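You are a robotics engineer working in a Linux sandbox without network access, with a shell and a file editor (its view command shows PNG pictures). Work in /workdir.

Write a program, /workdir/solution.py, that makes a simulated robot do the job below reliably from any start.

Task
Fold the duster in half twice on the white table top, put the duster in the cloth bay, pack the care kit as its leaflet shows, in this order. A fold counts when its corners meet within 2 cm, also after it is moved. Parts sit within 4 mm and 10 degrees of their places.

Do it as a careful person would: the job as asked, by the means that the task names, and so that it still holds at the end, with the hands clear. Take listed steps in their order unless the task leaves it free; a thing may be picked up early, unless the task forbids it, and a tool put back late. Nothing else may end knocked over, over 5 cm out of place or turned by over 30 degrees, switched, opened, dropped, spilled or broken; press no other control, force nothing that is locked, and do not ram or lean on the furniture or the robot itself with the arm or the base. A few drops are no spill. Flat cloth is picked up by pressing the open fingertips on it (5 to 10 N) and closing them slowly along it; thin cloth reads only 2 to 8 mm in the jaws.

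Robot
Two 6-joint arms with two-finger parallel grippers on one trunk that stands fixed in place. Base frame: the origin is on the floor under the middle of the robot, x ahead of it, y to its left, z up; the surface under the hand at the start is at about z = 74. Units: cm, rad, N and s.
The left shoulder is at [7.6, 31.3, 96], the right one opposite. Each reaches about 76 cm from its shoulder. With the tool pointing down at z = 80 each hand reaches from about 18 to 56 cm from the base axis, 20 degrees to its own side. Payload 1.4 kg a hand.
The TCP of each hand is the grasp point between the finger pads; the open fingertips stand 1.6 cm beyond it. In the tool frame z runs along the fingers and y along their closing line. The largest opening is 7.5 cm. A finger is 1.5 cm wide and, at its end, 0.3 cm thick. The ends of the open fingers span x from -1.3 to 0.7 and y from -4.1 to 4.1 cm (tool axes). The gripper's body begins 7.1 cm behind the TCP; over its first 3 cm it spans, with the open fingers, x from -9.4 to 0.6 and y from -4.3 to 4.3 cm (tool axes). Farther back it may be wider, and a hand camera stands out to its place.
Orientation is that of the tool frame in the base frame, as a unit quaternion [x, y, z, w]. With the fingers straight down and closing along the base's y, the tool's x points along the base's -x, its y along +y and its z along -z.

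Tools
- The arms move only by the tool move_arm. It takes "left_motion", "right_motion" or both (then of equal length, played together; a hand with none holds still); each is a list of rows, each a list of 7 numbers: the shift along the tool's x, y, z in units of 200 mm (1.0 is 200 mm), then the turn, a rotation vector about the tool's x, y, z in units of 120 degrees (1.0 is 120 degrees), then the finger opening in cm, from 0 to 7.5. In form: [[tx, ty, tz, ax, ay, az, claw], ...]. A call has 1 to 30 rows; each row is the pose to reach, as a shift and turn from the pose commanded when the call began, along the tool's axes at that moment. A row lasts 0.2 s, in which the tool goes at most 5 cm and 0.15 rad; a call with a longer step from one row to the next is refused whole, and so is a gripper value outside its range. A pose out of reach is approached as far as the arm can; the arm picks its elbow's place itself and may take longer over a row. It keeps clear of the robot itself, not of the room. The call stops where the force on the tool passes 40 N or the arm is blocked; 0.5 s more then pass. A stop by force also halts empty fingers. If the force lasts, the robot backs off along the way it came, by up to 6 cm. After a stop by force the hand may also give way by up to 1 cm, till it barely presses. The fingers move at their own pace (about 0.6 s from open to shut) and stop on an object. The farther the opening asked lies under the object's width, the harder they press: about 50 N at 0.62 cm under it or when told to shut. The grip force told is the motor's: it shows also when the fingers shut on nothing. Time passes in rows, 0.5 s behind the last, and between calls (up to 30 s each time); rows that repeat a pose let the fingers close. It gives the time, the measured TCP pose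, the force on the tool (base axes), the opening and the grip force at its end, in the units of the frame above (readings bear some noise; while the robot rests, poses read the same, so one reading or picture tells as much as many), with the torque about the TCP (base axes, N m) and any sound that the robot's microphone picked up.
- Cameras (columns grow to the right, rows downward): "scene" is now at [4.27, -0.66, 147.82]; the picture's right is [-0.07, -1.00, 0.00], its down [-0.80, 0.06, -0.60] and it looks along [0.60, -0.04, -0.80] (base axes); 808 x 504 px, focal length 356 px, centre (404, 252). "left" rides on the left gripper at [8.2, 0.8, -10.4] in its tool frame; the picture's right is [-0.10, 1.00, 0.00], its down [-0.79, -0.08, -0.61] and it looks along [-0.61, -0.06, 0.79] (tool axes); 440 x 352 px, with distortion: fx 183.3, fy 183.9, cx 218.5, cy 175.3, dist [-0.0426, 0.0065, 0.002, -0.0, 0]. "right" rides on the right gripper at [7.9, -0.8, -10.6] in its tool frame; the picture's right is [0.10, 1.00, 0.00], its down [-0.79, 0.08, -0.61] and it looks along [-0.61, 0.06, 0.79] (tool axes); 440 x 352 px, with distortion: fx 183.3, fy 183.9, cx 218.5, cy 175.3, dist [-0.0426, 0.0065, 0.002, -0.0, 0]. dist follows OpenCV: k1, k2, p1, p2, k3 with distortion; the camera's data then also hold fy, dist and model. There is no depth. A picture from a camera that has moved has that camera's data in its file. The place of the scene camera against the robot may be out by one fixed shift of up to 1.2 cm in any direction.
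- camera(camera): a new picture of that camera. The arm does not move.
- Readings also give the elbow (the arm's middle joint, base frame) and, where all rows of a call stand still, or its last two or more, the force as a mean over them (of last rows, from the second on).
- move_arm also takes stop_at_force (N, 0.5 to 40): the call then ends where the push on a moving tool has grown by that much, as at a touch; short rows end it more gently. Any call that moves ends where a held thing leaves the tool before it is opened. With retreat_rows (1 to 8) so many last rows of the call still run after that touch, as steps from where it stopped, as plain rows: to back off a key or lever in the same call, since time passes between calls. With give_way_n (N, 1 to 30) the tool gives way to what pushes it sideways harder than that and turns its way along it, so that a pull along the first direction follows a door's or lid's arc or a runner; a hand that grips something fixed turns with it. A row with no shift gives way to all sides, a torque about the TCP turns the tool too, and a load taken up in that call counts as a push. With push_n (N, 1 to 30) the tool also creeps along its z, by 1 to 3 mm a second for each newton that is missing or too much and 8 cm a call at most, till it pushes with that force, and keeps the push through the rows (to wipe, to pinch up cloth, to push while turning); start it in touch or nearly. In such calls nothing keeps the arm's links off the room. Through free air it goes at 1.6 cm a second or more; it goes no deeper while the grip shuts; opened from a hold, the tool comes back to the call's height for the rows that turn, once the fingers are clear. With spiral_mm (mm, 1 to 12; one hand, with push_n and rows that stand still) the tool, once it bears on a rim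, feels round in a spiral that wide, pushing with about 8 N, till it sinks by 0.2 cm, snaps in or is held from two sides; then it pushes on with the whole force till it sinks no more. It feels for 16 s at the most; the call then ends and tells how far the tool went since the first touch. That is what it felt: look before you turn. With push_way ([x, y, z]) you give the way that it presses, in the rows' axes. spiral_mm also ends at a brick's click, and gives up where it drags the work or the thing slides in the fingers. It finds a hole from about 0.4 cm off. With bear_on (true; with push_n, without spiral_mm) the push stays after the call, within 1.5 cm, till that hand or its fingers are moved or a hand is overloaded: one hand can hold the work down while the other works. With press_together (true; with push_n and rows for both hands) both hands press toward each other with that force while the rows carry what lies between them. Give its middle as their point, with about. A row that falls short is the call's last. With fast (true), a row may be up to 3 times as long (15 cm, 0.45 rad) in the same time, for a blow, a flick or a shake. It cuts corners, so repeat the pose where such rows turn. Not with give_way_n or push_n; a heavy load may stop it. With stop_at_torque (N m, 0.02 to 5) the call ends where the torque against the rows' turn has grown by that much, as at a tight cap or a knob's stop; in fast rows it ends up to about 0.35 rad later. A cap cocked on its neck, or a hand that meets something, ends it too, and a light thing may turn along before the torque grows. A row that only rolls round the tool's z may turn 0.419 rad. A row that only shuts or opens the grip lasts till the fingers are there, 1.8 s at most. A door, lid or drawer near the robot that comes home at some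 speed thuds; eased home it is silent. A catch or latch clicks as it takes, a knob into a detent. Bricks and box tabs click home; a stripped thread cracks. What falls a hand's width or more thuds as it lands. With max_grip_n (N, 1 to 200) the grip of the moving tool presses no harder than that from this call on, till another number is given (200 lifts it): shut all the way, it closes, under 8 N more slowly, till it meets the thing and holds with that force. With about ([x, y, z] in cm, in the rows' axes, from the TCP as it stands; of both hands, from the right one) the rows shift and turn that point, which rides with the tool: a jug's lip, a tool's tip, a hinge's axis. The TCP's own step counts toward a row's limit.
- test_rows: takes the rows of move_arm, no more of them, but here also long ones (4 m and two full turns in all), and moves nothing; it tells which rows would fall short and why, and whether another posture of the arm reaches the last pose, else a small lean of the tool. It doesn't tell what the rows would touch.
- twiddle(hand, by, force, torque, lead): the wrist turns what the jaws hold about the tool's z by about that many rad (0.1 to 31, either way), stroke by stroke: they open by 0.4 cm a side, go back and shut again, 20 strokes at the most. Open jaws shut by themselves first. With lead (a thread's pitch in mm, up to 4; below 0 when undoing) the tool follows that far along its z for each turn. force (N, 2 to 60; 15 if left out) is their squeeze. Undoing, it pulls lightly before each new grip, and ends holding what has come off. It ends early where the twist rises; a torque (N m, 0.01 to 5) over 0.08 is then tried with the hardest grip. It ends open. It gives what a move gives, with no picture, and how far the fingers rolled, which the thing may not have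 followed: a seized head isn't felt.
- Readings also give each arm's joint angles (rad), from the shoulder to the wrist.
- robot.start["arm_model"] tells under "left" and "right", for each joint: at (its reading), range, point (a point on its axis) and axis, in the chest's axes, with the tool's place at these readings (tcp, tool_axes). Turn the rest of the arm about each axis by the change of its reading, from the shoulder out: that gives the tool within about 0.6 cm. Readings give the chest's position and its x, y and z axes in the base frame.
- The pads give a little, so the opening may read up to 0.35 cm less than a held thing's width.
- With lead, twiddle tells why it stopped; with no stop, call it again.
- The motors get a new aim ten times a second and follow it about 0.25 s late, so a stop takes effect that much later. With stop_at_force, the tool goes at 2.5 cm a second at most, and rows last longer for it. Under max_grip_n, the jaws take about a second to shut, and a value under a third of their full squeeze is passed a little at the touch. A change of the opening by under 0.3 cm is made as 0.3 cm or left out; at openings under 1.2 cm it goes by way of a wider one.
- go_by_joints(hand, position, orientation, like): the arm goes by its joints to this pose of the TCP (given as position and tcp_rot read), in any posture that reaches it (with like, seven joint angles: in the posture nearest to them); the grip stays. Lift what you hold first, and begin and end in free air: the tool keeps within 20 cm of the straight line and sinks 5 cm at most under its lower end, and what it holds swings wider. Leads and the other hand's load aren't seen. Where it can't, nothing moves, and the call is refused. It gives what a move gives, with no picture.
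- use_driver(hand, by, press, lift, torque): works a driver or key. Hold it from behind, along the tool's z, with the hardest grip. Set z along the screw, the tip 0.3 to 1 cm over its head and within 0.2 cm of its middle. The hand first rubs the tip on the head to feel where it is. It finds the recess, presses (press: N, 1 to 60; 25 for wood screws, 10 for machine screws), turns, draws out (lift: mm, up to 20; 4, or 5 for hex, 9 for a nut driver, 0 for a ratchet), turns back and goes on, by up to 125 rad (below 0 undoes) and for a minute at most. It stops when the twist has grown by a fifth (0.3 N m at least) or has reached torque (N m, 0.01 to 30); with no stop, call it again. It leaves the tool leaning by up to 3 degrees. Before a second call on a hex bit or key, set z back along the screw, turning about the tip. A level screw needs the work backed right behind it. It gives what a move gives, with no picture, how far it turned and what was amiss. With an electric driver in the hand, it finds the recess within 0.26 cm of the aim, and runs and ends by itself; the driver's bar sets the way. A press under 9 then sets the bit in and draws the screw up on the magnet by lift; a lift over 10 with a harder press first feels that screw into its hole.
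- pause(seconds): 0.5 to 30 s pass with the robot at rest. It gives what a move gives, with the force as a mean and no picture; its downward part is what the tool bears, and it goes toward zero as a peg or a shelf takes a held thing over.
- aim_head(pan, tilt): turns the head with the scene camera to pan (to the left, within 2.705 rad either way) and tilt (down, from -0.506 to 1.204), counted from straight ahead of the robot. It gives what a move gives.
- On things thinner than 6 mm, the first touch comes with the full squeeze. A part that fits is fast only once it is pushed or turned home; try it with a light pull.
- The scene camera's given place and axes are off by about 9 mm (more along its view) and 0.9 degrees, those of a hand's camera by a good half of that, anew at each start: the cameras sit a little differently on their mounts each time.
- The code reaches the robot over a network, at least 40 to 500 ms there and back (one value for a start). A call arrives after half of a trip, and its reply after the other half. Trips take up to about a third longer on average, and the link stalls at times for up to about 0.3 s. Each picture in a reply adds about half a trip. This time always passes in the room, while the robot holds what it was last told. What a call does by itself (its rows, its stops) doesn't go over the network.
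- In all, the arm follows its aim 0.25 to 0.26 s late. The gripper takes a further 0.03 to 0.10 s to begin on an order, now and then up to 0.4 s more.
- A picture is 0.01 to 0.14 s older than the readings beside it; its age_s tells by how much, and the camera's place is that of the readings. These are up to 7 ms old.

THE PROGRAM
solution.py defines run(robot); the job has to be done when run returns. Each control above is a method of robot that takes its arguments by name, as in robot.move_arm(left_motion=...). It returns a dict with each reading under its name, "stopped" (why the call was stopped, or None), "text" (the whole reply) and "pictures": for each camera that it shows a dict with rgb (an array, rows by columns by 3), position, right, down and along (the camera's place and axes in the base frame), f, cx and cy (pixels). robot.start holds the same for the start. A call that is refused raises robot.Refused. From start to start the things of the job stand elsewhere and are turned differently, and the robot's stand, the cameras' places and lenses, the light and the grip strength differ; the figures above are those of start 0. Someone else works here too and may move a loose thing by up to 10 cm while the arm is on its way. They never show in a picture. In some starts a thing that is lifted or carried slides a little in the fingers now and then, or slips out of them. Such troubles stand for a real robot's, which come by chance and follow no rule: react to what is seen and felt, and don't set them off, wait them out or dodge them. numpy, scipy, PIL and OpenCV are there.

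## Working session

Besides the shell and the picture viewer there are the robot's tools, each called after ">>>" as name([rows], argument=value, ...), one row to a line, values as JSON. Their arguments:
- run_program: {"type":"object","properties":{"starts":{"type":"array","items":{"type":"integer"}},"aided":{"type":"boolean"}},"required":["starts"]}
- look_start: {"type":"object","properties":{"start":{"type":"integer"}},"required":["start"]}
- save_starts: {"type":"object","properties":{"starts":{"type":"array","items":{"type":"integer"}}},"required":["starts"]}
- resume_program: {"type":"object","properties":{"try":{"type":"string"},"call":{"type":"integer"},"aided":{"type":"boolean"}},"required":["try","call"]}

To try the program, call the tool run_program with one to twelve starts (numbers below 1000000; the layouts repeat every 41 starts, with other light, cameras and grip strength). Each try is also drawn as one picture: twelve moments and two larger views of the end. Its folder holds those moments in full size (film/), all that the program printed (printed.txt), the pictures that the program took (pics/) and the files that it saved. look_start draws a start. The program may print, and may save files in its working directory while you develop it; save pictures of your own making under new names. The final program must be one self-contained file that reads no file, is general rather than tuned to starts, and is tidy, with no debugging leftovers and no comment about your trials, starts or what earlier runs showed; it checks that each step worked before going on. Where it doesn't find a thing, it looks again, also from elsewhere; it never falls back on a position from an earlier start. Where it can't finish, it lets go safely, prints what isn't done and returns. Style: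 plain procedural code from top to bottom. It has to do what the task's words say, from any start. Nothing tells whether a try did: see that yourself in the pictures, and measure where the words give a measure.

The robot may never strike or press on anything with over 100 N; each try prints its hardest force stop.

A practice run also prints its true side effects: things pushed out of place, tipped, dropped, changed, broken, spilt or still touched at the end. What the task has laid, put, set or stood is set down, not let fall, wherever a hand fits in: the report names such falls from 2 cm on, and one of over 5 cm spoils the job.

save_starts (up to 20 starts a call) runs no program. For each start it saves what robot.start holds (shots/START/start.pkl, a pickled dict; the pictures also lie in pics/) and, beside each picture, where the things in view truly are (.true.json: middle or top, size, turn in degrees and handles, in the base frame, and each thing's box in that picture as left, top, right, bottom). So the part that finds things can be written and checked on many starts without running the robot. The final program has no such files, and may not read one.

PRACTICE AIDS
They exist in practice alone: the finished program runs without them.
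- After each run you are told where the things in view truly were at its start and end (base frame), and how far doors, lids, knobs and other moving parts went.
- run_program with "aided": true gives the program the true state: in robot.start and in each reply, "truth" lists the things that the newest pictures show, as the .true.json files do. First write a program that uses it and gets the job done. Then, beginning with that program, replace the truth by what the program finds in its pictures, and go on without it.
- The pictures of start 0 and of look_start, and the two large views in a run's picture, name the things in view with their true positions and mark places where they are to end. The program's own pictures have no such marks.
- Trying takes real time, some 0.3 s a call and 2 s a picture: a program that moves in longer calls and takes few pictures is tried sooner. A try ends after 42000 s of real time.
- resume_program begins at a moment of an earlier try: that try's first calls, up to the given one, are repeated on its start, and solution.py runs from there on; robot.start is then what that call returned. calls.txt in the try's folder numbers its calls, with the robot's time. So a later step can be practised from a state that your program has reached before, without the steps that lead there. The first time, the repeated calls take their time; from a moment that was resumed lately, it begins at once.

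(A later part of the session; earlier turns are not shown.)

```bash
cd /workdir/dev; cat a_core.py
```

```text
"""Folds the duster twice, puts it in the cloth bay and packs the care kit."""
import math
import re

import cv2
import numpy as np
from scipy.optimize import linear_sum_assignment
from scipy.spatial import cKDTree
from scipy.spatial.transform import Rotation

# Lengths are in cm and angles in rad. Poses are (position, axes) in the base frame, corrected by the calibration.
TABLE_Z = 74.0
OPEN = 7.5
UP = np.array([0.0, 0.0, 1.0])
SIDE = {"left": 1.0, "right": -1.0}
TIP = np.array([0.0, 0.0, 1.6])
FINGERS_DOWN = np.diag([-1.0, 1.0, -1.0])

# The arms' build: a yaw joint on a column, three pitch joints, a side joint and a roll joint.
# The columns stand on a plate, given by its front left top corner.
BASE = {"left": np.array([6.0, 30.0, 96.0]), "right": np.array([6.0, -30.0, 96.0])}
PLATE = np.array([16.3, 46.0, 86.0])
WRIST_IN_TOOL = np.array([-4.4, 0.0, -16.64])
UPPER, FORE, WRIST_LINK, SHOULDER_OUT, FORE_BEND = 26.4, 25.22, 7.39, 2.0, 0.2404
LOW = np.array([-2.58, -1.53, 0.55, -1.535, -1.535, -2.059])
HIGH = np.array([2.58, 2.05, 3.054, 1.535, 1.535, 2.059])

S = {}


class Failed(Exception):
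    """A step could not be done."""


# ---------------------------------------------------------------- geometry

def rot(v):
    return cv2.Rodrigues(np.array(v, float))[0]


def rotvec(m):
    return Rotation.from_matrix(m).as_rotvec()


def norm(v):
    return float(np.linalg.norm(v))


def unit(v):
    v = np.asarray(v, float)
    return v / (np.linalg.norm(v, axis=-1, keepdims=True) + 1e-12)


def wrap(angle, period=2 * math.pi):
    return (angle + period / 2) % period - period / 2


def at(xy, z):
    return np.array([xy[0], xy[1], z], float)


def heading(angle):
    return np.array([math.cos(angle), math.sin(angle)])


def angle_of(v):
    return math.atan2(v[1], v[0])


def left_of(v):
    return np.array([-v[1], v[0]])


def chain(a, b):
    return a[0] + a[1] @ b[0], a[1] @ b[1]


def inverse(a):
    return -a[1].T @ a[0], a[1].T


def raised(pose, height):
    return pose[0] + UP * height, pose[1]


def turned(pose, angle):
    return pose[0], pose[1] @ rot([0, 0, angle])


def nudged(pose, change):
    return pose[0] + change[:3], rot(change[3:6]) @ pose[1]


def robust_fit(errors, x, spread, scales):
    """Finds the x near zero (within about spread) that makes most of the errors small; scales narrow down."""
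    x, spread = np.array(x, float), np.asarray(spread, float)
    for scale in scales:
        error = errors(x)
        slope = np.stack([(errors(x + 1e-5 * step) - error) / 1e-5 for step in np.eye(len(x))], 1)
        change = np.zeros(len(x))
        for _ in range(6):
            weighted = slope.T / (scale ** 2 + (error + slope @ change) ** 2)
            change = -np.linalg.solve(weighted @ slope + np.diag(spread ** -2), weighted @ error + x / spread ** 2)
        x += change
    return x


# ---------------------------------------------------------------- the arms' kinematics

def tool(yaw=0.0, pitch=0.0, roll=0.0):
    """Fingers down, then leaning towards the heading yaw by pitch; they close across that heading."""
    return rot([0, 0, yaw]) @ rot([0, -pitch, 0]) @ rot([roll, 0, 0]) @ FINGERS_DOWN


def bearing(hand, p):
    return angle_of(np.asarray(p, float)[:2] - BASE[hand][:2])


def wrist_axes(angles):
    return rot([0, angles[0] - math.pi, 0]) @ rot([angles[1], 0, 0]) @ FINGERS_DOWN @ rot([0, 0, angles[2]])


def wrist_angles(hand, p, R):
    local = rot([0, 0, -bearing(hand, p + R @ WRIST_IN_TOOL)]) @ R
    z = local[:, 2]
    link = unit([z[0], 0, z[2]])
    x = np.array([link[2], 0, -link[0]])
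    return np.array([math.atan2(link[0], link[2]) % (2 * math.pi), math.asin(np.clip(z[1], -1, 1)),
                     math.atan2(np.cross(x, local[:, 0]) @ z, x @ local[:, 0])])


def wrist_pose(hand, p, angles):
    local = wrist_axes(angles)
    across = -(local @ WRIST_IN_TOOL)[1] / max(norm((p - BASE[hand])[:2]), 1e-6)
    return rot([0, 0, bearing(hand, p) - math.asin(np.clip(across, -1, 1))]) @ local


def joints_for(hand, p, R):
    w = p + R @ WRIST_IN_TOOL - BASE[hand]
    aim, side, roll = wrist_angles(hand, p, R)
    out = norm(w[:2]) - WRIST_LINK * math.sin(aim) - SHOULDER_OUT
    high = w[2] - WRIST_LINK * math.cos(aim)
    bend = math.acos(np.clip((out ** 2 + high ** 2 - UPPER ** 2 - FORE ** 2) / (2 * UPPER * FORE), -1, 1))
    shoulder = math.atan2(out, high) - math.atan2(FORE * math.sin(bend), UPPER + FORE * math.cos(bend))
    elbow = bend + FORE_BEND
    return np.array([angle_of(w), shoulder, elbow, wrap(aim - shoulder - elbow), side, roll])


def pose_for(hand, q):
    links = ((UPPER, q[1]), (FORE, q[1] + q[2] - FORE_BEND), (WRIST_LINK, q[1] + q[2] + q[3]))
    wrist = [SHOULDER_OUT + sum(size * math.sin(a) for size, a in links), 0,
             sum(size * math.cos(a) for size, a in links)]
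    turn = rot([0, 0, q[0]])
    R = turn @ wrist_axes([q[1] + q[2] + q[3], q[4], q[5]])
    return BASE[hand] + turn @ wrist - R @ WRIST_IN_TOOL, R


def true_pose(hand, read):
    """Where the tool really is when the motors read this pose."""
    fix = S["fix"][hand]
    return chain(chain(fix["base"], pose_for(hand, joints_for(hand, *read) + fix["joints"])), fix["tool"])


def motor_joints(hand, p, R):
    fix = S["fix"][hand]
    return joints_for(hand, *chain(chain(inverse(fix["base"]), (p, R)), inverse(fix["tool"]))) - fix["joints"]


def margin(hand, p, R, joints=slice(6)):
    """How far the nearest joint is from its limit at this pose; below zero it is out of reach."""
    q = motor_joints(hand, p, R)
    return float(np.minimum(q - LOW, HIGH - q)[joints].min())


# ---------------------------------------------------------------- moving

def note(reply):
    S["last"] = reply
    for hand in SIDE:
        S["read"][hand] = (np.array(reply[hand + "_position"], float),
                           Rotation.from_quat(reply[hand + "_tcp_rot"]).as_matrix())
        S["pose"][hand] = true_pose(hand, S["read"][hand])
    return reply


def resync(*hands):
    """Takes the pose that a hand has reached as the one commanded."""
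    for hand in hands:
        S["sent"][hand], S["aim"][hand] = S["read"][hand], S["pose"][hand]


def gap(hand):
    return S["last"][hand + "_finger_gap"]


def row_of(step, opening):
    return [float(v) for v in (*step[0] / 20, *rotvec(step[1]) / math.radians(120), opening)]


def play(frames, **options):
    """Runs rows given as {hand: (position, axes, opening)}; tells whether all of them ran in full."""
    frames = rows_through(frames)
    for first in range(0, len(frames), 30):
        chunk = frames[first:first + 30]
        motions, sent = {}, {}
        for hand in chunk[0]:
            motions[hand + "_motion"] = []
            for p, R, opening in (frame[hand] for frame in chunk):
                sent[hand] = pose_for(hand, motor_joints(hand, p, R))
                motions[hand + "_motion"].append(row_of(chain(inverse(S["sent"][hand]), sent[hand]), opening))
        reply = note(S["robot"].move_arm(**motions, **options))
        whole = not reply["stopped"] and "hand out of reach" not in reply["text"]
        for hand, (p, R, opening) in chunk[-1].items():
            S["grip"][hand], S["sent"][hand], S["aim"][hand] = opening, sent[hand], (p, R)
            if not whole or "push_n" in options or norm(p - S["pose"][hand][0]) > 6:
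                resync(hand)
        if not whole:
            print("   PLAY", reply["stopped"], [l for l in reply["text"].split("\n") if "out of reach" in l])  # DEV
            return False
    return True


def rows_through(frames, step=4.6):
    """Fills in rows between frames so that no hand passes the limits of a row."""
    last = {hand: S["aim"][hand] for hand in frames[0]}
    rows = []
    for frame in frames:
        turns = {hand: rotvec(last[hand][1].T @ frame[hand][1]) for hand in frame}
        count = max(1, *(math.ceil(max(norm(frame[hand][0] - last[hand][0]) / step, norm(turns[hand]) / 0.135))
                         for hand in frame))
        for share in np.arange(1, count + 1) / count:
            rows.append({hand: (last[hand][0] + (p - last[hand][0]) * share,
                                last[hand][1] @ rot(turns[hand] * share), opening)
                         for hand, (p, _, opening) in frame.items()})
        last = {hand: frame[hand][:2] for hand in frame}
    return rows


def reachable_pose(hand, p, angles):
    """The pose with these wrist angles, the fingers leaning outwards as much as the reach needs."""
    for lean in np.arange(0, 1.5, 0.015):
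        R = wrist_pose(hand, p, angles - [lean, 0, 0])
        if margin(hand, p, R, slice(1, 4)) > 0.04:
            return R
    return wrist_pose(hand, p, angles)


def frames_along(ways, step=4.0):
    """Frames that take each hand through its list of (position, axes); the hands pass their way points together."""
    last = {hand: (S["aim"][hand][0], wrist_angles(hand, *S["aim"][hand])) for hand in ways}
    frames = []
    for goals in zip(*ways.values()):
        goals = {hand: (p, wrist_angles(hand, p, R)) for hand, (p, R) in zip(ways, goals)}
        count = max(1, *(math.ceil(max(norm(p - last[hand][0]) / step, np.abs(a - last[hand][1]).max() / 0.115))
                         for hand, (p, a) in goals.items()))
        for share in np.arange(1, count + 1) / count:
            frame = {}
            for hand, (p, angles) in goals.items():
                p0, angles0 = last[hand]
                between = p0 + (p - p0) * share
                frame[hand] = (between, reachable_pose(hand, between, angles0 + (angles - angles0) * share),
                               S["grip"][hand])
            frames.append(frame)
        last = goals
    return frames


def travel(ways, step=4.0, **options):
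    return play(frames_along(ways, step), **options)


def accepted(ways):
    """Asks the robot whether the hands could take the last two poses of their ways without meeting the robot itself."""
    motions = {hand + "_motion": [row_of(chain(inverse(S["sent"][hand]), pose_for(hand, motor_joints(hand, *pose))),
                                         S["grip"][hand]) for pose in way] for hand, way in ways.items()}
    short = " ".join(re.findall(r"fall short: row ([\d, ]+)", S["robot"].test_rows(**motions)["text"]))
    return all(int(row) < len(way) - 1 for row in re.findall(r"\d+", short) for way in ways.values())


def has_room(hand, pose, spare=0.7):
    """Whether the hand keeps clear of the robot's own body at this pose, with some room to spare."""
    p, R = pose
    return p[0] > 30 or p[2] > 98 and abs(p[1]) > 50 or accepted({hand: [(p + [10, 0, 8], R), (p + [0, 0, 3], R), (p - [spare, 0, 0], R)]})


def with_room(hand, pose):
    """The same pose, moved as far ahead as it takes to clear the robot's own body."""
    return next(moved for moved in ((pose[0] + [ahead, 0, 0], pose[1]) for ahead in range(0, 32, 2))
                if has_room(hand, moved))


def straight(hand, p, R=None, step=3.0, rest=0, **options):
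    """Moves in a straight line without changing the lean for the sake of reach."""
    frame = {hand: (np.asarray(p, float), S["aim"][hand][1] if R is None else R, S["grip"][hand])}
    return play(rows_through([frame], step) + [frame] * rest, **options)


def set_grip(hands, openings, **options):
    return play([{hand: (*S["aim"][hand], opening) for hand in hands} for opening in openings], **options)


def park(*hands):
    """Lifts the hands and takes them to the sides, out of the scene camera's way."""
    ways = {}
    for hand in hands:
        p, R = S["aim"][hand]
        rest = (np.array([22.0, 52.0 * SIDE[hand], 100.0]), tool(0.9 * SIDE[hand], 0.1))
        if norm(p - rest[0]) > 3:
            up = with_room(hand, (at(p, max(p[2], 94.0)), R))
            ways[hand] = [up, (np.array([max(up[0][0], 30.0), up[0][1], up[0][2]]), R) if abs(p[1]) < 44 else up, rest]
    if ways and not travel(ways):
        for hand, way in ways.items():
            if not travel({hand: [(S["aim"][hand][0] + [6, 0, 3], S["aim"][hand][1]), way[-1]]}):
                regain_posture(hand, way[-1])


def regain_posture(hand, pose):
    """Takes an arm that is stuck, as with its elbow bent the wrong way, to this pose by its joints."""
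    q = motor_joints(hand, *pose)
    p, R = pose_for(hand, q)
    try:
        note(S["robot"].go_by_joints(hand=hand, position=p.tolist(), like=np.insert(q, 2, 0.0).tolist(),
                                     orientation=Rotation.from_matrix(R).as_quat().tolist()))
    except S["robot"].Refused as refusal:
        print("The arm cannot be moved by its joints:", refusal)
    resync(hand)


# ---------------------------------------------------------------- cameras

def camera_of(shot):
    axes = np.array([shot["right"], shot["down"], shot["along"]], float).T
    return {"pose": (np.array(shot["position"], float), Rotation.from_matrix(axes).as_matrix()),
            "f": np.array([shot["f"], shot.get("fy", shot["f"])], float),
            "c": np.array([shot["cx"], shot["cy"]], float),
            "dist": np.array(shot.get("dist", np.zeros(5)), float), "rgb": np.asarray(shot["rgb"], np.uint8)}


def raw_picture(name):
    reply = S["robot"].camera(camera=name)
    S["truth"] = {t["name"]: t for t in reply.get("truth", [])}  # DEV
    return dict(camera_of(reply["pictures"][name]), name=name, gap=gap(name) if name in SIDE else None)


def calibrated(cam):
    """The same picture with the camera's true pose; of a hand's camera also with the tool's pose at that moment."""
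    fix = S["fix"][cam["name"]]
    if cam["name"] == "scene":
        return dict(cam, pose=nudged(cam["pose"], fix))
    held_at = true_pose(cam["name"], chain(cam["pose"], inverse(fix["told mount"])))
    return dict(cam, pose=chain(held_at, fix["mount"]), tool=held_at)


def picture(name):
    return calibrated(raw_picture(name))


def distort(xy, k):
    x, y = xy[..., 0], xy[..., 1]
    r2 = np.minimum(x * x + y * y, 3.5)
    radial = 1 + r2 * (k[0] + r2 * (k[1] + r2 * k[4]))
    return np.stack([x * radial + 2 * k[2] * x * y + k[3] * (r2 + 2 * x * x),
                     y * radial + k[2] * (r2 + 2 * y * y) + 2 * k[3] * x * y], -1)


def project(cam, points):
    q = (np.asarray(points, float) - cam["pose"][0]) @ cam["pose"][1]
    return distort(q[..., :2] / np.maximum(q[..., 2:], 0.01), cam["dist"]) * cam["f"] + cam["c"]


def sights(cam, pixels):
    """The unit rays through these pixels in the camera's own axes."""
    seen = (np.asarray(pixels, float) - cam["c"]) / cam["f"]
    xy = seen.copy()
    for _ in range(8):
        xy += seen - distort(xy, cam["dist"])
    return unit(np.concatenate([xy, np.ones_like(xy[..., :1])], -1))


def on_plane(cam, pixels, z):
    p, R = cam["pose"]
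    rays = sights(cam, pixels) @ R.T
    return p + rays * ((z - p[2]) / np.minimum(rays[..., 2], -1e-3))[..., None]


def sample(image, pixels, outside=None):
    """The image's values at these pixels; beyond its border outside, or else the border's."""
    pixels = np.clip(pixels, -1e4, 1e4).astype(np.float32)
    flat = pixels.reshape(-1, 2)
    padded = np.zeros((-(-len(flat) // 256) * 256, 2), np.float32)
    padded[:len(flat)] = flat
    border = cv2.BORDER_REPLICATE if outside is None else cv2.BORDER_CONSTANT
    values = cv2.remap(image, padded.reshape(-1, 256, 2), None, cv2.INTER_LINEAR, borderMode=border,
                       borderValue=[outside or 0] * 4)
    return values.reshape(-1, *image.shape[2:])[:len(flat)].reshape(pixels.shape[:-1] + image.shape[2:])
```

```bash
cd /workdir/dev; sed -n 1,520p e_cloth.py
```

```text
# ---------------------------------------------------------------- seeing the duster

CLOTH = 28.8
CLOTH_Z = TABLE_Z + 0.15
SPACING = 0.25


def cloth_mask(view, pale=False):
    """Which pixels show the orange duster. Seen at a flat angle it is pale; against the caddy's card it must not be."""
    view = leaving_out(view, [placed(PARTS[name]["edges"][0], pose) for name, pose in S["parts"].items()])
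    caddy = np.vstack([placed(CADDY["edges"][0] * [1, 1, up], S["caddy"]) for up in (0, 1)])
    off_caddy = leaving_out(view, [caddy])["free"] > 0
    red, yellow, _ = np.moveaxis(cv2.GaussianBlur(view["tones"], (0, 0), 0.6), -1, 0)
    core = (red > 0.26) & (red < 0.72) & (yellow > np.where(off_caddy, 0.3 if pale else 0.52, 0.6))
    core = cv2.dilate(cv2.morphologyEx(np.uint8(core), cv2.MORPH_OPEN, np.ones((2, 2))), np.ones((5, 5)))
    return core * (red + yellow > np.where(off_caddy, 0.45 if pale else 0.55, 0.9)) * view["free"]


def cloth_outline(view, middle, reach, z=CLOTH_Z):
    """The duster's outline on the level z within reach of middle, anticlockwise in even steps; or None."""
    steps = np.arange(-reach, reach, 0.125)
    places = np.stack(np.broadcast_arrays(middle[0] + steps, middle[1] + steps[:, None], z), -1)
    on_table = (np.abs(places[..., :2] - S["table"]) < TABLE_HALF + 2).all(-1)
    covered = sample(np.float32(cloth_mask(view)), project(view, places), 0) * on_table
    contours = cv2.findContours(np.uint8(cv2.GaussianBlur(covered, (0, 0), 1.0) > 0.45), cv2.RETR_EXTERNAL,
                                cv2.CHAIN_APPROX_NONE)[0]
    largest = max(contours, key=cv2.contourArea, default=None)
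    if largest is None or cv2.contourArea(largest) < 12 * 64:
        return None
    points = places[largest[:, 0, 1], largest[:, 0, 0], :2]
    points = points if cv2.contourArea(largest, oriented=True) > 0 else points[::-1]
    points = sum(np.roll(points, shift, 0) for shift in (-1, 0, 1)) / 3
    way = np.append(0, np.cumsum(np.linalg.norm(np.diff(points, axis=0), axis=1)))
    return np.stack([np.interp(np.arange(0, way[-1], SPACING), way, column) for column in points.T], 1)


def area_of(outline):
    return cv2.contourArea(np.float32(outline))


def see_cloth(tag=""):
    """The duster's outline from the head; if it does not show there, from the hands that are free."""
    view = look("scene")
    outline = cloth_outline(view, S["zone"] + [14, 0], 45)
    top(tag, view, outline)  # DEV
    for hand in SIDE:
        if outline is None and not any(map(has_cloth, SIDE)):
            views = overviews(at(S["zone"] + [8, 20 * SIDE[hand]], TABLE_Z), hand)
            outlines = [cloth_outline(view, S["zone"] + [14, 0], 45) for view in views]
            outline = max((one for one in outlines if one is not None), key=area_of, default=None)
    if outline is None:
        raise Failed("the duster is not to be found")
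    return outline


def line_of(points):
    """The line through these points: a point on it, its direction, and their mean distance from it."""
    _, sizes, axes = np.linalg.svd(points - points.mean(0), full_matrices=False)
    return points.mean(0), axes[0] * np.sign(axes[0] @ (points[-1] - points[0])), sizes[1] / math.sqrt(len(points))


def leg_of(outline, corner, way, first, last):
    """The outline between two distances from a corner, anticlockwise (way 1) or clockwise."""
    return outline[(corner["index"] + int(way) * np.arange(round(first / SPACING), round(last / SPACING))) % len(outline)]


def corner_at(outline, index, first, last):
    """The corner at this point of the outline, judged by its legs between two distances from there: its tip, the way
    into the cloth, and a flaw below 1 if it is square. Legs that begin farther off pass over a dog-ear."""
    corner = {"index": index, "tip": outline[index], "legs": last}
    (a, along_a, rough_a), (b, along_b, rough_b) = (line_of(leg_of(outline, corner, way, first, last)) for way in (1, -1))
    angle = wrap(angle_of(along_b) - angle_of(along_a))
    corner["inward"] = heading(angle_of(along_a) + angle % (2 * math.pi) / 2)
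    if not 0.6 < angle < 2.5:
        return dict(corner, flaw=9.0)
    crossing = a + along_a * np.linalg.solve(np.column_stack([along_a, -along_b]), b - a)[0]
    blunt = max(0.0, norm(crossing - corner["tip"]) - first + 0.55)
    flaw = norm([(angle - math.pi / 2) / 0.5, max(rough_a, rough_b) / 0.25, blunt / 0.9, 0.6 * (first > 1)])
    return dict(corner, tip=corner["tip"] + (crossing - corner["tip"]) * (flaw < 1) * (1.0 if first > 1 else 0.5), flaw=flaw)


def corners_of(outline):
    """The corners at all points where the outline sticks out."""
    ahead, behind = np.roll(outline, -8, 0) - outline, outline - np.roll(outline, 8, 0)
    bend = np.arctan2(behind[:, 0] * ahead[:, 1] - behind[:, 1] * ahead[:, 0], (ahead * behind).sum(1))
    sharpest = np.max([np.roll(bend, shift) for shift in range(-7, 8)], 0)
    return [min(corner_at(outline, i, 0.75, 4.75), corner_at(outline, i, 2.75, 7.0), key=lambda corner: corner["flaw"])
            for i in np.nonzero((bend == sharpest) & (bend > 0.6))[0]]


def corner_in(view, corner, reach, z=CLOTH_Z):
    """Fits a right angle to the duster in a close picture, within reach of this corner. Gives it, or None."""
    legs = corner.get("legs", 4.75)
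    steps = np.arange(-reach - legs - 1.5, reach + legs + 1.5, 0.1)
    pixels = project(view, np.stack(np.broadcast_arrays(corner["tip"][0] + steps, corner["tip"][1] + steps[:, None], z), -1))
    free = sample(view["free"], pixels, 0)
    inside = cv2.GaussianBlur((2 * sample(np.float32(cloth_mask(view, True)), pixels, 0) - 1) * free, (0, 0), 2.0)
    shifts, best = grid((-reach, -reach), (reach, reach), 0.1), (0.55, None)
    lengths, depths = np.repeat(np.linspace(0.18, 0.95, 13) * legs, 6), np.tile(np.linspace(-0.75, 0.75, 6), 13)
    for turn in np.linspace(-8, 8, 13) / legs ** 2:
        a, b = (heading(angle_of(corner["inward"]) + turn + side * math.pi / 4) for side in (1, -1))
        probes = np.vstack([np.outer(lengths, a) + np.outer(depths, b), np.outer(lengths, b) + np.outer(depths, a)])
        scores = (sample(inside, (shifts[:, None] + probes - steps[0]) / 0.1) * np.tile(np.sign(depths), 2)).mean(1)
        scores -= 0.02 * np.linalg.norm(shifts, axis=1) + 0.05 * abs(turn)
        if scores.max() > best[0]:
            shift = shifts[scores.argmax()]
            blunt = sample(inside, (shift + np.array([[0.45, 0.45], [0.8, 0.4], [0.4, 0.8]]) @ [a, b] - steps[0]) / 0.1).mean() < 0
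            best = (scores.max(), dict(corner, tip=corner["tip"] + shift, inward=unit(a + b), blunt=blunt))
    found = best[1] or corner  # DEV
    keep(view, view["name"] + "_corner", [at(found["tip"] + 3 * k * heading(angle_of(found["inward"]) + s * math.pi / 4), z) for k in (0, 1) for s in (1, -1)])  # DEV
    print("corner", view["name"], "%.2f" % best[0], corner["tip"], found["tip"] - corner["tip"], "%.2f" % wrap(angle_of(found["inward"]) - angle_of(corner["inward"])), near_corner(found["tip"]), "BLUNT" * int(found.get("blunt", 0)))  # DEV
    return best[1]


def rectangle_of(outline):
    """The rectangle round an outline: its middle, its long side's heading (ahead or to the right), length and width."""
    middle, sizes, angle = cv2.minAreaRect(np.float32(outline))
    angle = wrap(math.radians(angle + 90 * (sizes[1] > sizes[0])) + math.pi / 4, math.pi) - math.pi / 4
    return np.array(middle), angle, max(sizes), min(sizes)


def openness(outline):
    return area_of(outline) / CLOTH ** 2


# ---------------------------------------------------------------- holding the duster

# A scoop has one fingertip on the table this far outside an edge and the other on the cloth this far inside.
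OUTSIDE, DEPTH = 1.2, 4.0
# The hands face each other over the edge that they hold, this far in from its corners.
FROM_CORNER = 1.4
# Held by a hem, the duster hangs this long. One layer reads less than TWO_LAYERS between the fingers.
HANGS, TWO_LAYERS = 25.8, 0.26
# Laying an end down, the fingers trail by this angle and stop this far short of its place.
TRAIL, HELD = 0.65, 2.6


class LostHold(Exception):
    """The duster is not in the fingers as it should be."""


def has_cloth(hand):
    return S["grip"][hand] == 0 and gap(hand) > 0.07


def tip_of(hand):
    return placed(TIP, S["pose"][hand])


def between_hands():
    return (tip_of("left") - tip_of("right"))[:2]


def holding(hand, spot, height, R, towards=None):
    """The pose with the fingertips at this height over spot, leaning outwards as far as the reach needs."""
    tip = at(spot, S["felt table"][hand] + height)
    axis = at(left_of(heading(bearing(hand, spot)) if towards is None else towards), 0)
    for lean in np.arange(0, 1.2, 0.025):
        leant = rot(-lean * axis) @ R
        if margin(hand, tip - leant @ TIP, leant, slice(1, 4)) > 0.1:
            break
    return tip - leant @ TIP, leant


def pitch_for(span):
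    """How far two hands that face each other lean apart, with their fingertips this far from each other."""
    return max(0.22, 1.12 - 0.045 * span)


def facing(end, ahead, span, stations):
    """The ways of both hands, facing each other across a line that runs ahead to end, through stations: how far
    short of that end, how high, and how much the fingers trail."""
    along = left_of(ahead)
    return {hand: [holding(hand, end + side * span / 2 * along - short * ahead, height,
                           rot(at(along * sum(trail), 0)) @ tool(angle_of(-side * along), pitch_for(span)), ahead)
                   for short, height, *trail in stations] for hand, side in SIDE.items()}


def abreast(stations, span):
    """The same over the zone, through stations (how far from its near end, how high)."""
    return facing(S["zone"], heading(0), span, [(-x, height) for x, height in stations])


def in_caddy_frame(spots):
    return (spots - S["caddy"][0][:2]) @ S["caddy"][1][:2, :2]


def level_at(spot):
    """How high over the table the duster rests at this spot."""
    x, y = in_caddy_frame(spot)
    if abs(x) > CADDY_HALF[0] or abs(y) > CADDY_HALF[1]:
        return 0.0
    return FLOOR_Z if x > BAY_X - BAY_HALF else FOAM_Z


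def cloth_obstacles():
    """What a hand has to keep off when it reaches for the duster, which may lie on the caddy or in its bay."""
    things = obstacles(("duster", "caddy", "bay"))
    pieces = [(-11, 0, 6.35, 11, FOAM_Z - 0.6)] + [(BAY_X + 10.8 * x, 10.8 * y, 0.5 + 10.5 * abs(y), 0.5 + 10.5 * abs(x), RIM_Z)
                                                   for x, y in ((1, 0), (-1, 0), (0, 1), (0, -1))]
    for k, (x, y, half_x, half_y, height) in enumerate(pieces):
        things[k] = (chain(S["caddy"], (np.array([x, y, 0]), np.eye(3))), np.array([half_x, half_y, height]), False)
    return things


def pinching(hand, spot, yaws, pitch):
    """The first pose with both fingertips on spot, closing across one of yaws and clear of everything; or None."""
    things = cloth_obstacles()
    for yaw in yaws:
        for lean in sorted(pitch + np.arange(-0.7, 0.6, 0.1), key=lambda lean: abs(lean - pitch - 0.01)):
            R = tool(yaw, lean)
            pose = (at(spot, TABLE_Z + level_at(spot) + 0.7 * abs(math.sin(lean))) - R @ TIP, R)
            if -0.55 < lean < 0.75 and min(margin(hand, *raised(pose, up)) for up in (0, 5)) > 0.08 and \
                    clearance(placed(hand_points(5.5), raised(pose, 0.3)), things) > 0.6 and has_room(hand, pose):
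                return pose
    return None


def hold_at(hand, spot, yaws, pitch, corner=None, inward=(0.0, 0.0)):
    """A plan for a pinch, or None if the hand cannot get there. The hand's camera will aim it by the corner, and the
    finger on the inward side will keep its place."""
    pose = pinching(hand, spot, yaws, pitch)
    return pose and {"pose": pose, "spot": spot, "yaws": np.array(yaws), "pitch": pitch, "corner": corner,
                     "inward": np.array(inward)}


def corner_hold(hand, corner, way, pitch, top_only=False):
    """The plan for scooping up the edge that leaves a corner anticlockwise (way 1) or clockwise; or only its top layer."""
    along, inward = (heading(angle_of(corner["inward"]) + turn * way) for turn in (-math.pi / 4, math.pi / 4))
    spot = corner["tip"] + (along * 2.1 + inward * 3.1 if top_only else along * FROM_CORNER + inward * (DEPTH - OUTSIDE) / 2)
    return hold_at(hand, spot, angle_of(along) + np.array([0, 0.25, -0.25]), pitch, corner, inward * (not top_only))


def fit_together(holds):
    """Whether both hands can take their holds, and the poses a little higher, without meeting each other."""
    if not all(holds.values()):
        return False
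    poses = {hand: holds[hand]["pose"] for hand in SIDE}
    clouds = [placed(hand_points(5.5), pose) for pose in poses.values()]
    nearer = 0.5 * unit(poses["right"][0] - poses["left"][0])
    ways = {hand: [(poses[hand][0] + nearer * side * inward + UP * up, poses[hand][1])
                   for inward, up in ((-20, 6), (1, 4), (1, 0.5))] for hand, side in SIDE.items()}
    return cKDTree(clouds[0]).query(clouds[1])[0].min() > 2.5 and accepted(ways)


def approach(goals):
    """Takes the empty hands over everything to these poses; one after the other if they meet on the way."""
    ways = {hand: way_over(hand, goal) for hand, goal in goals.items()}
    if not travel({hand: way[:1] * (max(map(len, ways.values())) - len(way)) + way for hand, way in ways.items()}):
        park(*goals)
        if not all(go_over(hand, goal) for hand, goal in sorted(goals.items(), key=lambda pair: -pair[1][0][0])):
            raise LostHold


def press(frames, force):
    """Runs the rows with the fingertips pressed on what lies under them."""
    down = np.mean([R.T @ -UP for _, R, _ in frames[0].values()], 0)
    return play(frames, push_n=force, push_way=[float(v) for v in unit(down)])


def bear_evenly(poses, opening, force):
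    """Presses the open fingertips down at these poses and rolls the hands till both tips bear alike. A pressed arm
    gives outwards and along its fingers, so it is drawn back by as much."""
    shifts = {hand: 0.018 * (BASE[hand] - p)[:2] - 1.3 * R[:2, 2] for hand, (p, R) in poses.items()}
    turns = {hand: at(0.025 * left_of(heading(bearing(hand, p))), 0) for hand, (p, R) in poses.items()}
    gains, levers = {hand: 0.02 for hand in poses}, {hand: 0.0 for hand in poses}
    for rows in (7, 3, 3, 3, 3, 3):
        press([{hand: (S["aim"][hand][0] + at(shifts[hand] * share, -0.04 * (k + 1)),
                       rot(turns[hand] * share) @ S["aim"][hand][1], opening) for hand in poses}
               for k, share in enumerate(np.linspace(0, 1, rows) if rows > 3 else np.ones(rows))], force)
        bearing_well = []
        for hand, pose in poses.items():
            axis = unit(np.cross(pose[1][:, 1], UP))
            twist, load = axis @ S["last"][hand + "_wrist_torque"], S["last"][hand + "_ft_force"][2]
            lever = np.clip(100 * twist / max(load, 3.0) / (opening / 2), -1, 1)
            gains[hand] *= 0.55 if lever * levers[hand] < -0.1 else 1.0
            shifts[hand], turns[hand] = 0.5 * (placed(TIP, pose) - tip_of(hand))[:2], gains[hand] * lever * axis
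            levers[hand] = lever
            bearing_well.append(abs(lever) < 0.45 and load > 0.7 * force)
            print("   bear", hand, "%.2f" % lever, load, -2 * shifts[hand])  # DEV
        if all(bearing_well):
            break
    for hand, pose in poses.items():
        S["felt table"][hand] = TABLE_Z + np.clip((tip_of(hand) - placed(TIP, pose))[2] - 0.1, -0.7, 0.7)


def closing(hand, inward, openings, thickness):
    """The hand's poses while its fingers close. The inner finger keeps its place on a cloth this thick, and the hand
    rolls so that the outer one stays on the table."""
    p, R = S["aim"][hand]
    inner = np.array([0, np.sign(R[:2, 1] @ inward) / 2, 0])
    rolls = [math.asin(min(thickness / max(now, 0.1), 0.3)) for now in openings]
    axes = [rot(at(left_of(inward) * (rolls[0] - roll), 0)) @ R for roll in rolls]
    return [(p + R @ (TIP + inner * openings[0]) - leant @ (TIP + inner * now) - UP * 0.04 * (k + 1), leant, float(now))
            for k, (now, leant) in enumerate(zip(openings, axes))]


def pinch(holds, opening, force, thickness):
    """Pinches up the cloth as planned and lifts it a little."""
    poses = {hand: hold["pose"] for hand, hold in holds.items()}
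    if not play(rows_through([{hand: (*raised(pose, up), opening) for hand, pose in poses.items()} for up in (3.0, 1.2, 0.8)], 3.0)):
        raise LostHold
    behind = {hand: np.clip(S["aim"][hand][0] - S["pose"][hand][0], -0.8, 0.8) for hand in poses}
    play([{hand: (p + behind[hand] * [1, 1, 0.5] + UP * 0.5, R, opening) for hand, (p, R) in poses.items()}] * 2)
    bear_evenly(poses, opening, force)
    down = {hand: tip_of(hand) - placed(TIP, pose) for hand, pose in poses.items()}  # DEV
    for share in (1, 0, 0):
        opening = min(opening, max(map(gap, poses)))
        openings = [opening] + list(np.arange(opening - 0.4, 0.5, -0.4)) + [0] * 2
        rows = [closing(hand, holds[hand]["inward"], openings, thickness * share) for hand in poses]
        if press([dict(zip(poses, frame)) for frame in zip(*rows)], force):
            break
    S["grip"].update({hand: 0 for hand in poses})
    got = {hand: tip_of(hand) - placed(TIP, pose) for hand, pose in poses.items()}  # DEV
    play(rows_through([{hand: (*raised(S["aim"][hand], 4.0), 0) for hand in poses}] * 2, 2.0))
    resync(*poses)
    for hand in poses: print("   pinch", hand, placed(TIP, poses[hand])[:2], "down", down[hand], "got", got[hand], "gap", gap(hand), near_corner(tip_of(hand)[:2]))  # DEV


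def aimed(hand, hold, thickness, exact):
    """The same plan after a look with the hand's camera; None if the duster is no longer there, or its corner is
    not found and the aim has to be exact."""
    view, corner, spot = look(hand), hold["corner"], hold["spot"]
    z = CLOTH_Z + thickness / 3 + level_at(spot)
    seen = corner and corner_in(view, corner, 2.5, z)
    if seen is None:
        pixels = project(view, np.column_stack([grid(spot - 3.5, spot + 3.5, 0.5), np.full(225, z)]))
        covered = sample(np.float32(cloth_mask(view, True)), pixels, 0).sum()
        return hold if covered >= 0.15 * sample(view["free"], pixels, 0).sum() and not exact else None
    turn = wrap(angle_of(seen["inward"]) - angle_of(corner["inward"]))
    R = rot([0, 0, turn])[:2, :2]
    return hold_at(hand, seen["tip"] + R @ (spot - corner["tip"]), hold["yaws"] + turn, hold["pitch"], seen, R @ hold["inward"])


def hovering(hold):
    """The pose over a hold from which the hand's camera also sees its corner."""
    p, R = hold["pose"]
    return p + at(0.3 * (hold["corner"]["tip"] - hold["spot"]) if hold["corner"] else (0, 0), 5.0), R


def take_up(holds, opening=DEPTH + OUTSIDE, force=6, thickness=0.0, exact=False):
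    """The hands go to their holds and pinch up the duster; one that gets nothing tries again. Gives the holds taken."""
    S["grip"].update({hand: opening for hand in holds})
    approach({hand: hovering(hold) for hand, hold in holds.items()})
    hands = list(holds)
    for _ in range(3):
        holds = dict(holds, **{hand: aimed(hand, holds[hand], thickness, exact) for hand in hands})
        if not all(holds.values()):
            break
        pinch({hand: holds[hand] for hand in hands}, opening, force, thickness)
        hands = [hand for hand in holds if not has_cloth(hand)]
        if not hands:
            return holds
        opening += 0.6 * (not exact)
        play([{hand: (*hovering(holds[hand]), opening) for hand in hands}] * 3)
    raise LostHold


def carry_cloth(ways, step=3.0):
    """Takes the hands that hold the duster along their ways. After a stop they go on if they still hold it."""
    frames = rows_through(frames_along(ways, step))
    for _ in range(4):
        if play(frames) or not all(map(has_cloth, ways)):
            break
        nearest = np.argmin([sum(norm(frame[hand][0] - S["pose"][hand][0]) for hand in ways) for frame in frames])
        frames = frames[min(nearest + 2, len(frames) - 1):]
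    if not all(has_cloth(hand) and norm(way[-1][0] - S["pose"][hand][0]) < 8 for hand, way in ways.items()):
        raise LostHold


def let_go(*hands, wide=3.0):
    """Opens the fingers close over the table and lifts them off the cloth."""
    play([{hand: (*raised(S["aim"][hand], 0.05 * k), wide * min(k, 5) / 5) for hand in hands} for k in range(1, 7)])
    travel({hand: [raised(S["aim"][hand], 7.0)] for hand in hands}, step=2.5)


def withdraw():
    """Takes both hands up and apart, then out of the head's view."""
    near = {hand: S["aim"][hand] for hand in SIDE if abs(S["aim"][hand][0][1]) < 40}
    if near:
        travel({hand: [(p + [max(0.0, 28 - p[0]), 8 * SIDE[hand], 7], R)] for hand, (p, R) in near.items()})
    park("left", "right")


def trailing_way(hand):
    """A way that lifts the duster off the table and draws it across the zone, so that its farthest corner trails."""
    side, here = SIDE[hand], tip_of(hand)[:2]
    first, last = S["zone"] + [7, -16 * side], S["zone"] + [12, 18 * side]
    way = [(here, 8 + 2 * level_at(here)), (0.6 * here + 0.4 * (S["zone"] + [12, 0]), 28), (first + [2, 6 * side], 39), (first, 39),
           (0.9 * first + 0.1 * last, 34), (0.1 * first + 0.9 * last, 4), (last, 2)]
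    return [holding(hand, spot, height, tool(-0.7 * side, 0.3)) for spot, height in way]


def lay_aside():
    """After a mishap: lays down in the zone what a hand still holds, and takes the hands away."""
    resync(*SIDE)
    holders = [hand for hand in SIDE if has_cloth(hand)]
    high = any(tip_of(hand)[2] > TABLE_Z + 8 for hand in holders)
    if len(holders) == 2 and high:
        travel(abreast([(2, 20), (20, 2)], max(11.0, norm(between_hands()) - 1)))
    for hand in SIDE:
        if hand not in holders:
            S["grip"][hand] = 3.0
            if S["aim"][hand][0][2] < 97 or abs(S["aim"][hand][0][1]) < 40:
                straight(hand, S["aim"][hand][0] + [0, 6 * SIDE[hand], 6])
            park(hand)
    if len(holders) == 1 and high:
        travel({holders[0]: trailing_way(holders[0])})
    if holders:
        travel({hand: [raised(S["aim"][hand], min(0.0, TABLE_Z + level_at(tip_of(hand)[:2]) + 2 - tip_of(hand)[2]))]
                for hand in holders})
        let_go(*holders)
    withdraw()


# ---------------------------------------------------------------- spreading the duster

def hanging_stations(x):
    """Stations that lift the duster from where the hands hold it till it hangs free at x."""
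    here = (tip_of("left") + tip_of("right"))[0] / 2 - S["zone"][0]
    return [(0.85 * here + 0.15 * x, 13), (0.4 * here + 0.6 * x, 25), (x, HANGS + 4)]


def lay_out(span, length=None):
    """Lifts the duster by both hands and lays it down going away from the robot, so that its lower end trails.
    If it is not known how it hangs, the hands first draw it taut."""
    first = 21.0 - S["zone"][0] if length else -4.0
    carry_cloth(abreast(hanging_stations(first), span))
    while span - norm(between_hands()) < 1.2 and span < 40 and not length:
        span += 2.5
        carry_cloth(abreast([(first, HANGS + 4)], span))
    if not length:
        span = norm(between_hands())
        length = HANGS - 6 * (span > 31)
    print("taut at", round(norm(between_hands()), 1), gap("left"), gap("right"), tr())  # DEV
    # The lower end first only grazes the table, so that it trails and does not tuck under.
    carry_cloth(abreast([(first, length + 0.8)] * 4 + [(5, length - 0.9), (9, length - 3), (length + 3, 2.2)], span), 2.0)
    let_go("left", "right")
    S["trailing"] = S["zone"]


def edge_holds(corners, top_only, way=1):
    """The plans for both hands at the corners of an edge that faces the robot (way 1) or away from it."""
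    pitch = pitch_for(norm(corners["left"]["tip"] - corners["right"]["tip"]) - 2 * FROM_CORNER)
    return {hand: corner_hold(hand, corner, way * SIDE[hand], pitch, top_only) for hand, corner in corners.items()}


def by_edge(outline, corners):
    """Hangs the duster by the corners of an edge. If that is a whole hem, it is folded in half; else laid out."""
    top_only = openness(outline) < 0.6
    holds = edge_holds(corners, top_only)
    if not fit_together(holds):
        return False
    top("edge", pts=[hold["spot"] for hold in holds.values()], outline=outline); print("EDGE", top_only)  # DEV
    if not top_only and norm(corners["left"]["tip"] - corners["right"]["tip"]) > 27.6: mark("edge%d" % _N[0])  # DEV
    seen = [hold["corner"] for hold in take_up(holds).values()]
    length = norm(seen[0]["tip"] - seen[1]["tip"])
    whole = not top_only and length > CLOTH - 0.6 and not any(corner.get("blunt", True) for corner in seen)
    print("   edge %.2f" % length, whole, gap("left"), gap("right"))  # DEV
    if not (whole and max(map(gap, SIDE)) < TWO_LAYERS and first_fold()):
        lay_out(length - 2 * (2.1 if top_only else FROM_CORNER) - 0.6, HANGS - top_only)
    return True


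def turn_out(near, far, holds, mirrored):
    """The near hand takes a corner, the other one the edge beside it. They hang the duster and lay it out sideways,
    so that the corner's other edge comes to face the robot."""
    take_up(holds)
    side, span = SIDE[near], np.clip(norm(between_hands()), 17.0, 19.5)
    across, out = heading(-0.44 * side), heading(1.13 * side)
    inner = np.array([max(30.0, S["zone"][0] + 3), max(-10.0, S["table"][1] - 7) if near == "left" else 10.0])
    start, way = (inner - out * 2, out) if mirrored else (inner + out * (HANGS + 3), -out)

    def ways(stations):
        return {near: [holding(near, spot, height, tool(angle_of(across), 0.3)) for spot, height in stations],
                far: [holding(far, spot + span * across, max(height, 3.5), tool(bearing(far, spot + span * across)))
                      for spot, height in stations]}

    carry_cloth({hand: [raised(S["aim"][hand], 8.0)] for hand in SIDE})
    carry_cloth(ways([(start + 8 * way + [2, 0], HANGS + 6), (start, HANGS + 6)]))
    stations = ((0, HANGS + 1.5), (2, HANGS - 1), (HANGS + 1, 3.5), (HANGS + 4, 0.8))
    carry_cloth(ways([(start + way * gone, height) for gone, height in stations]))
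    let_go(*SIDE, wide=5.0)
    S["trailing"] = start


def by_corner(outline, corner, way):
    """Takes a square corner and the straight edge that leaves it this way round."""
    leg = leg_of(outline, corner, way, 0, 26)
    near, far = sorted(SIDE, key=lambda hand: SIDE[hand] * (leg[81] - corner["tip"])[1])
    at_corner = corner_hold(near, corner, way, 0.3, openness(outline) < 0.6)
    for k in (81, 89, 73, 95) if at_corner else ():
        spot = leg[k] + 3.0 * way * left_of(unit(leg[k + 8] - leg[k - 8]))
        holds = {near: at_corner, far: hold_at(far, spot, bearing(far, spot) + np.array([0, 0.5, -0.5, 1, -1]), 0.0)}
        if fit_together(holds):
            top("turn", pts=[hold["spot"] for hold in holds.values()], outline=outline); print("TURN", near, way)  # DEV
            turn_out(near, far, holds, way != SIDE[near])
            return True
    return False


def end_hold(hand, end, other):
    """The plan for pinching a point that sticks out, facing the other hand."""
    along = other - end["tip"]
    inward = unit(end["inward"] + 0.3 * unit(along))
    return hold_at(hand, end["tip"] + 2.7 * inward, [angle_of(inward + weight * unit(along)) for weight in (0.5, 2, 9)],
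                   pitch_for(norm(along) - 4))


def by_ends(outline, left, right):
    """Takes two points that stick out and lays the duster out between them."""
    holds = {"left": end_hold("left", left, right["tip"]), "right": end_hold("right", right, left["tip"])}
    if not fit_together(holds):
        return False
    top("ends", pts=[hold["spot"] for hold in holds.values()], outline=outline); print("ENDS")  # DEV
    take_up(holds)
    lay_out(max(norm(between_hands()) - 1, 15.0))
    return True
```

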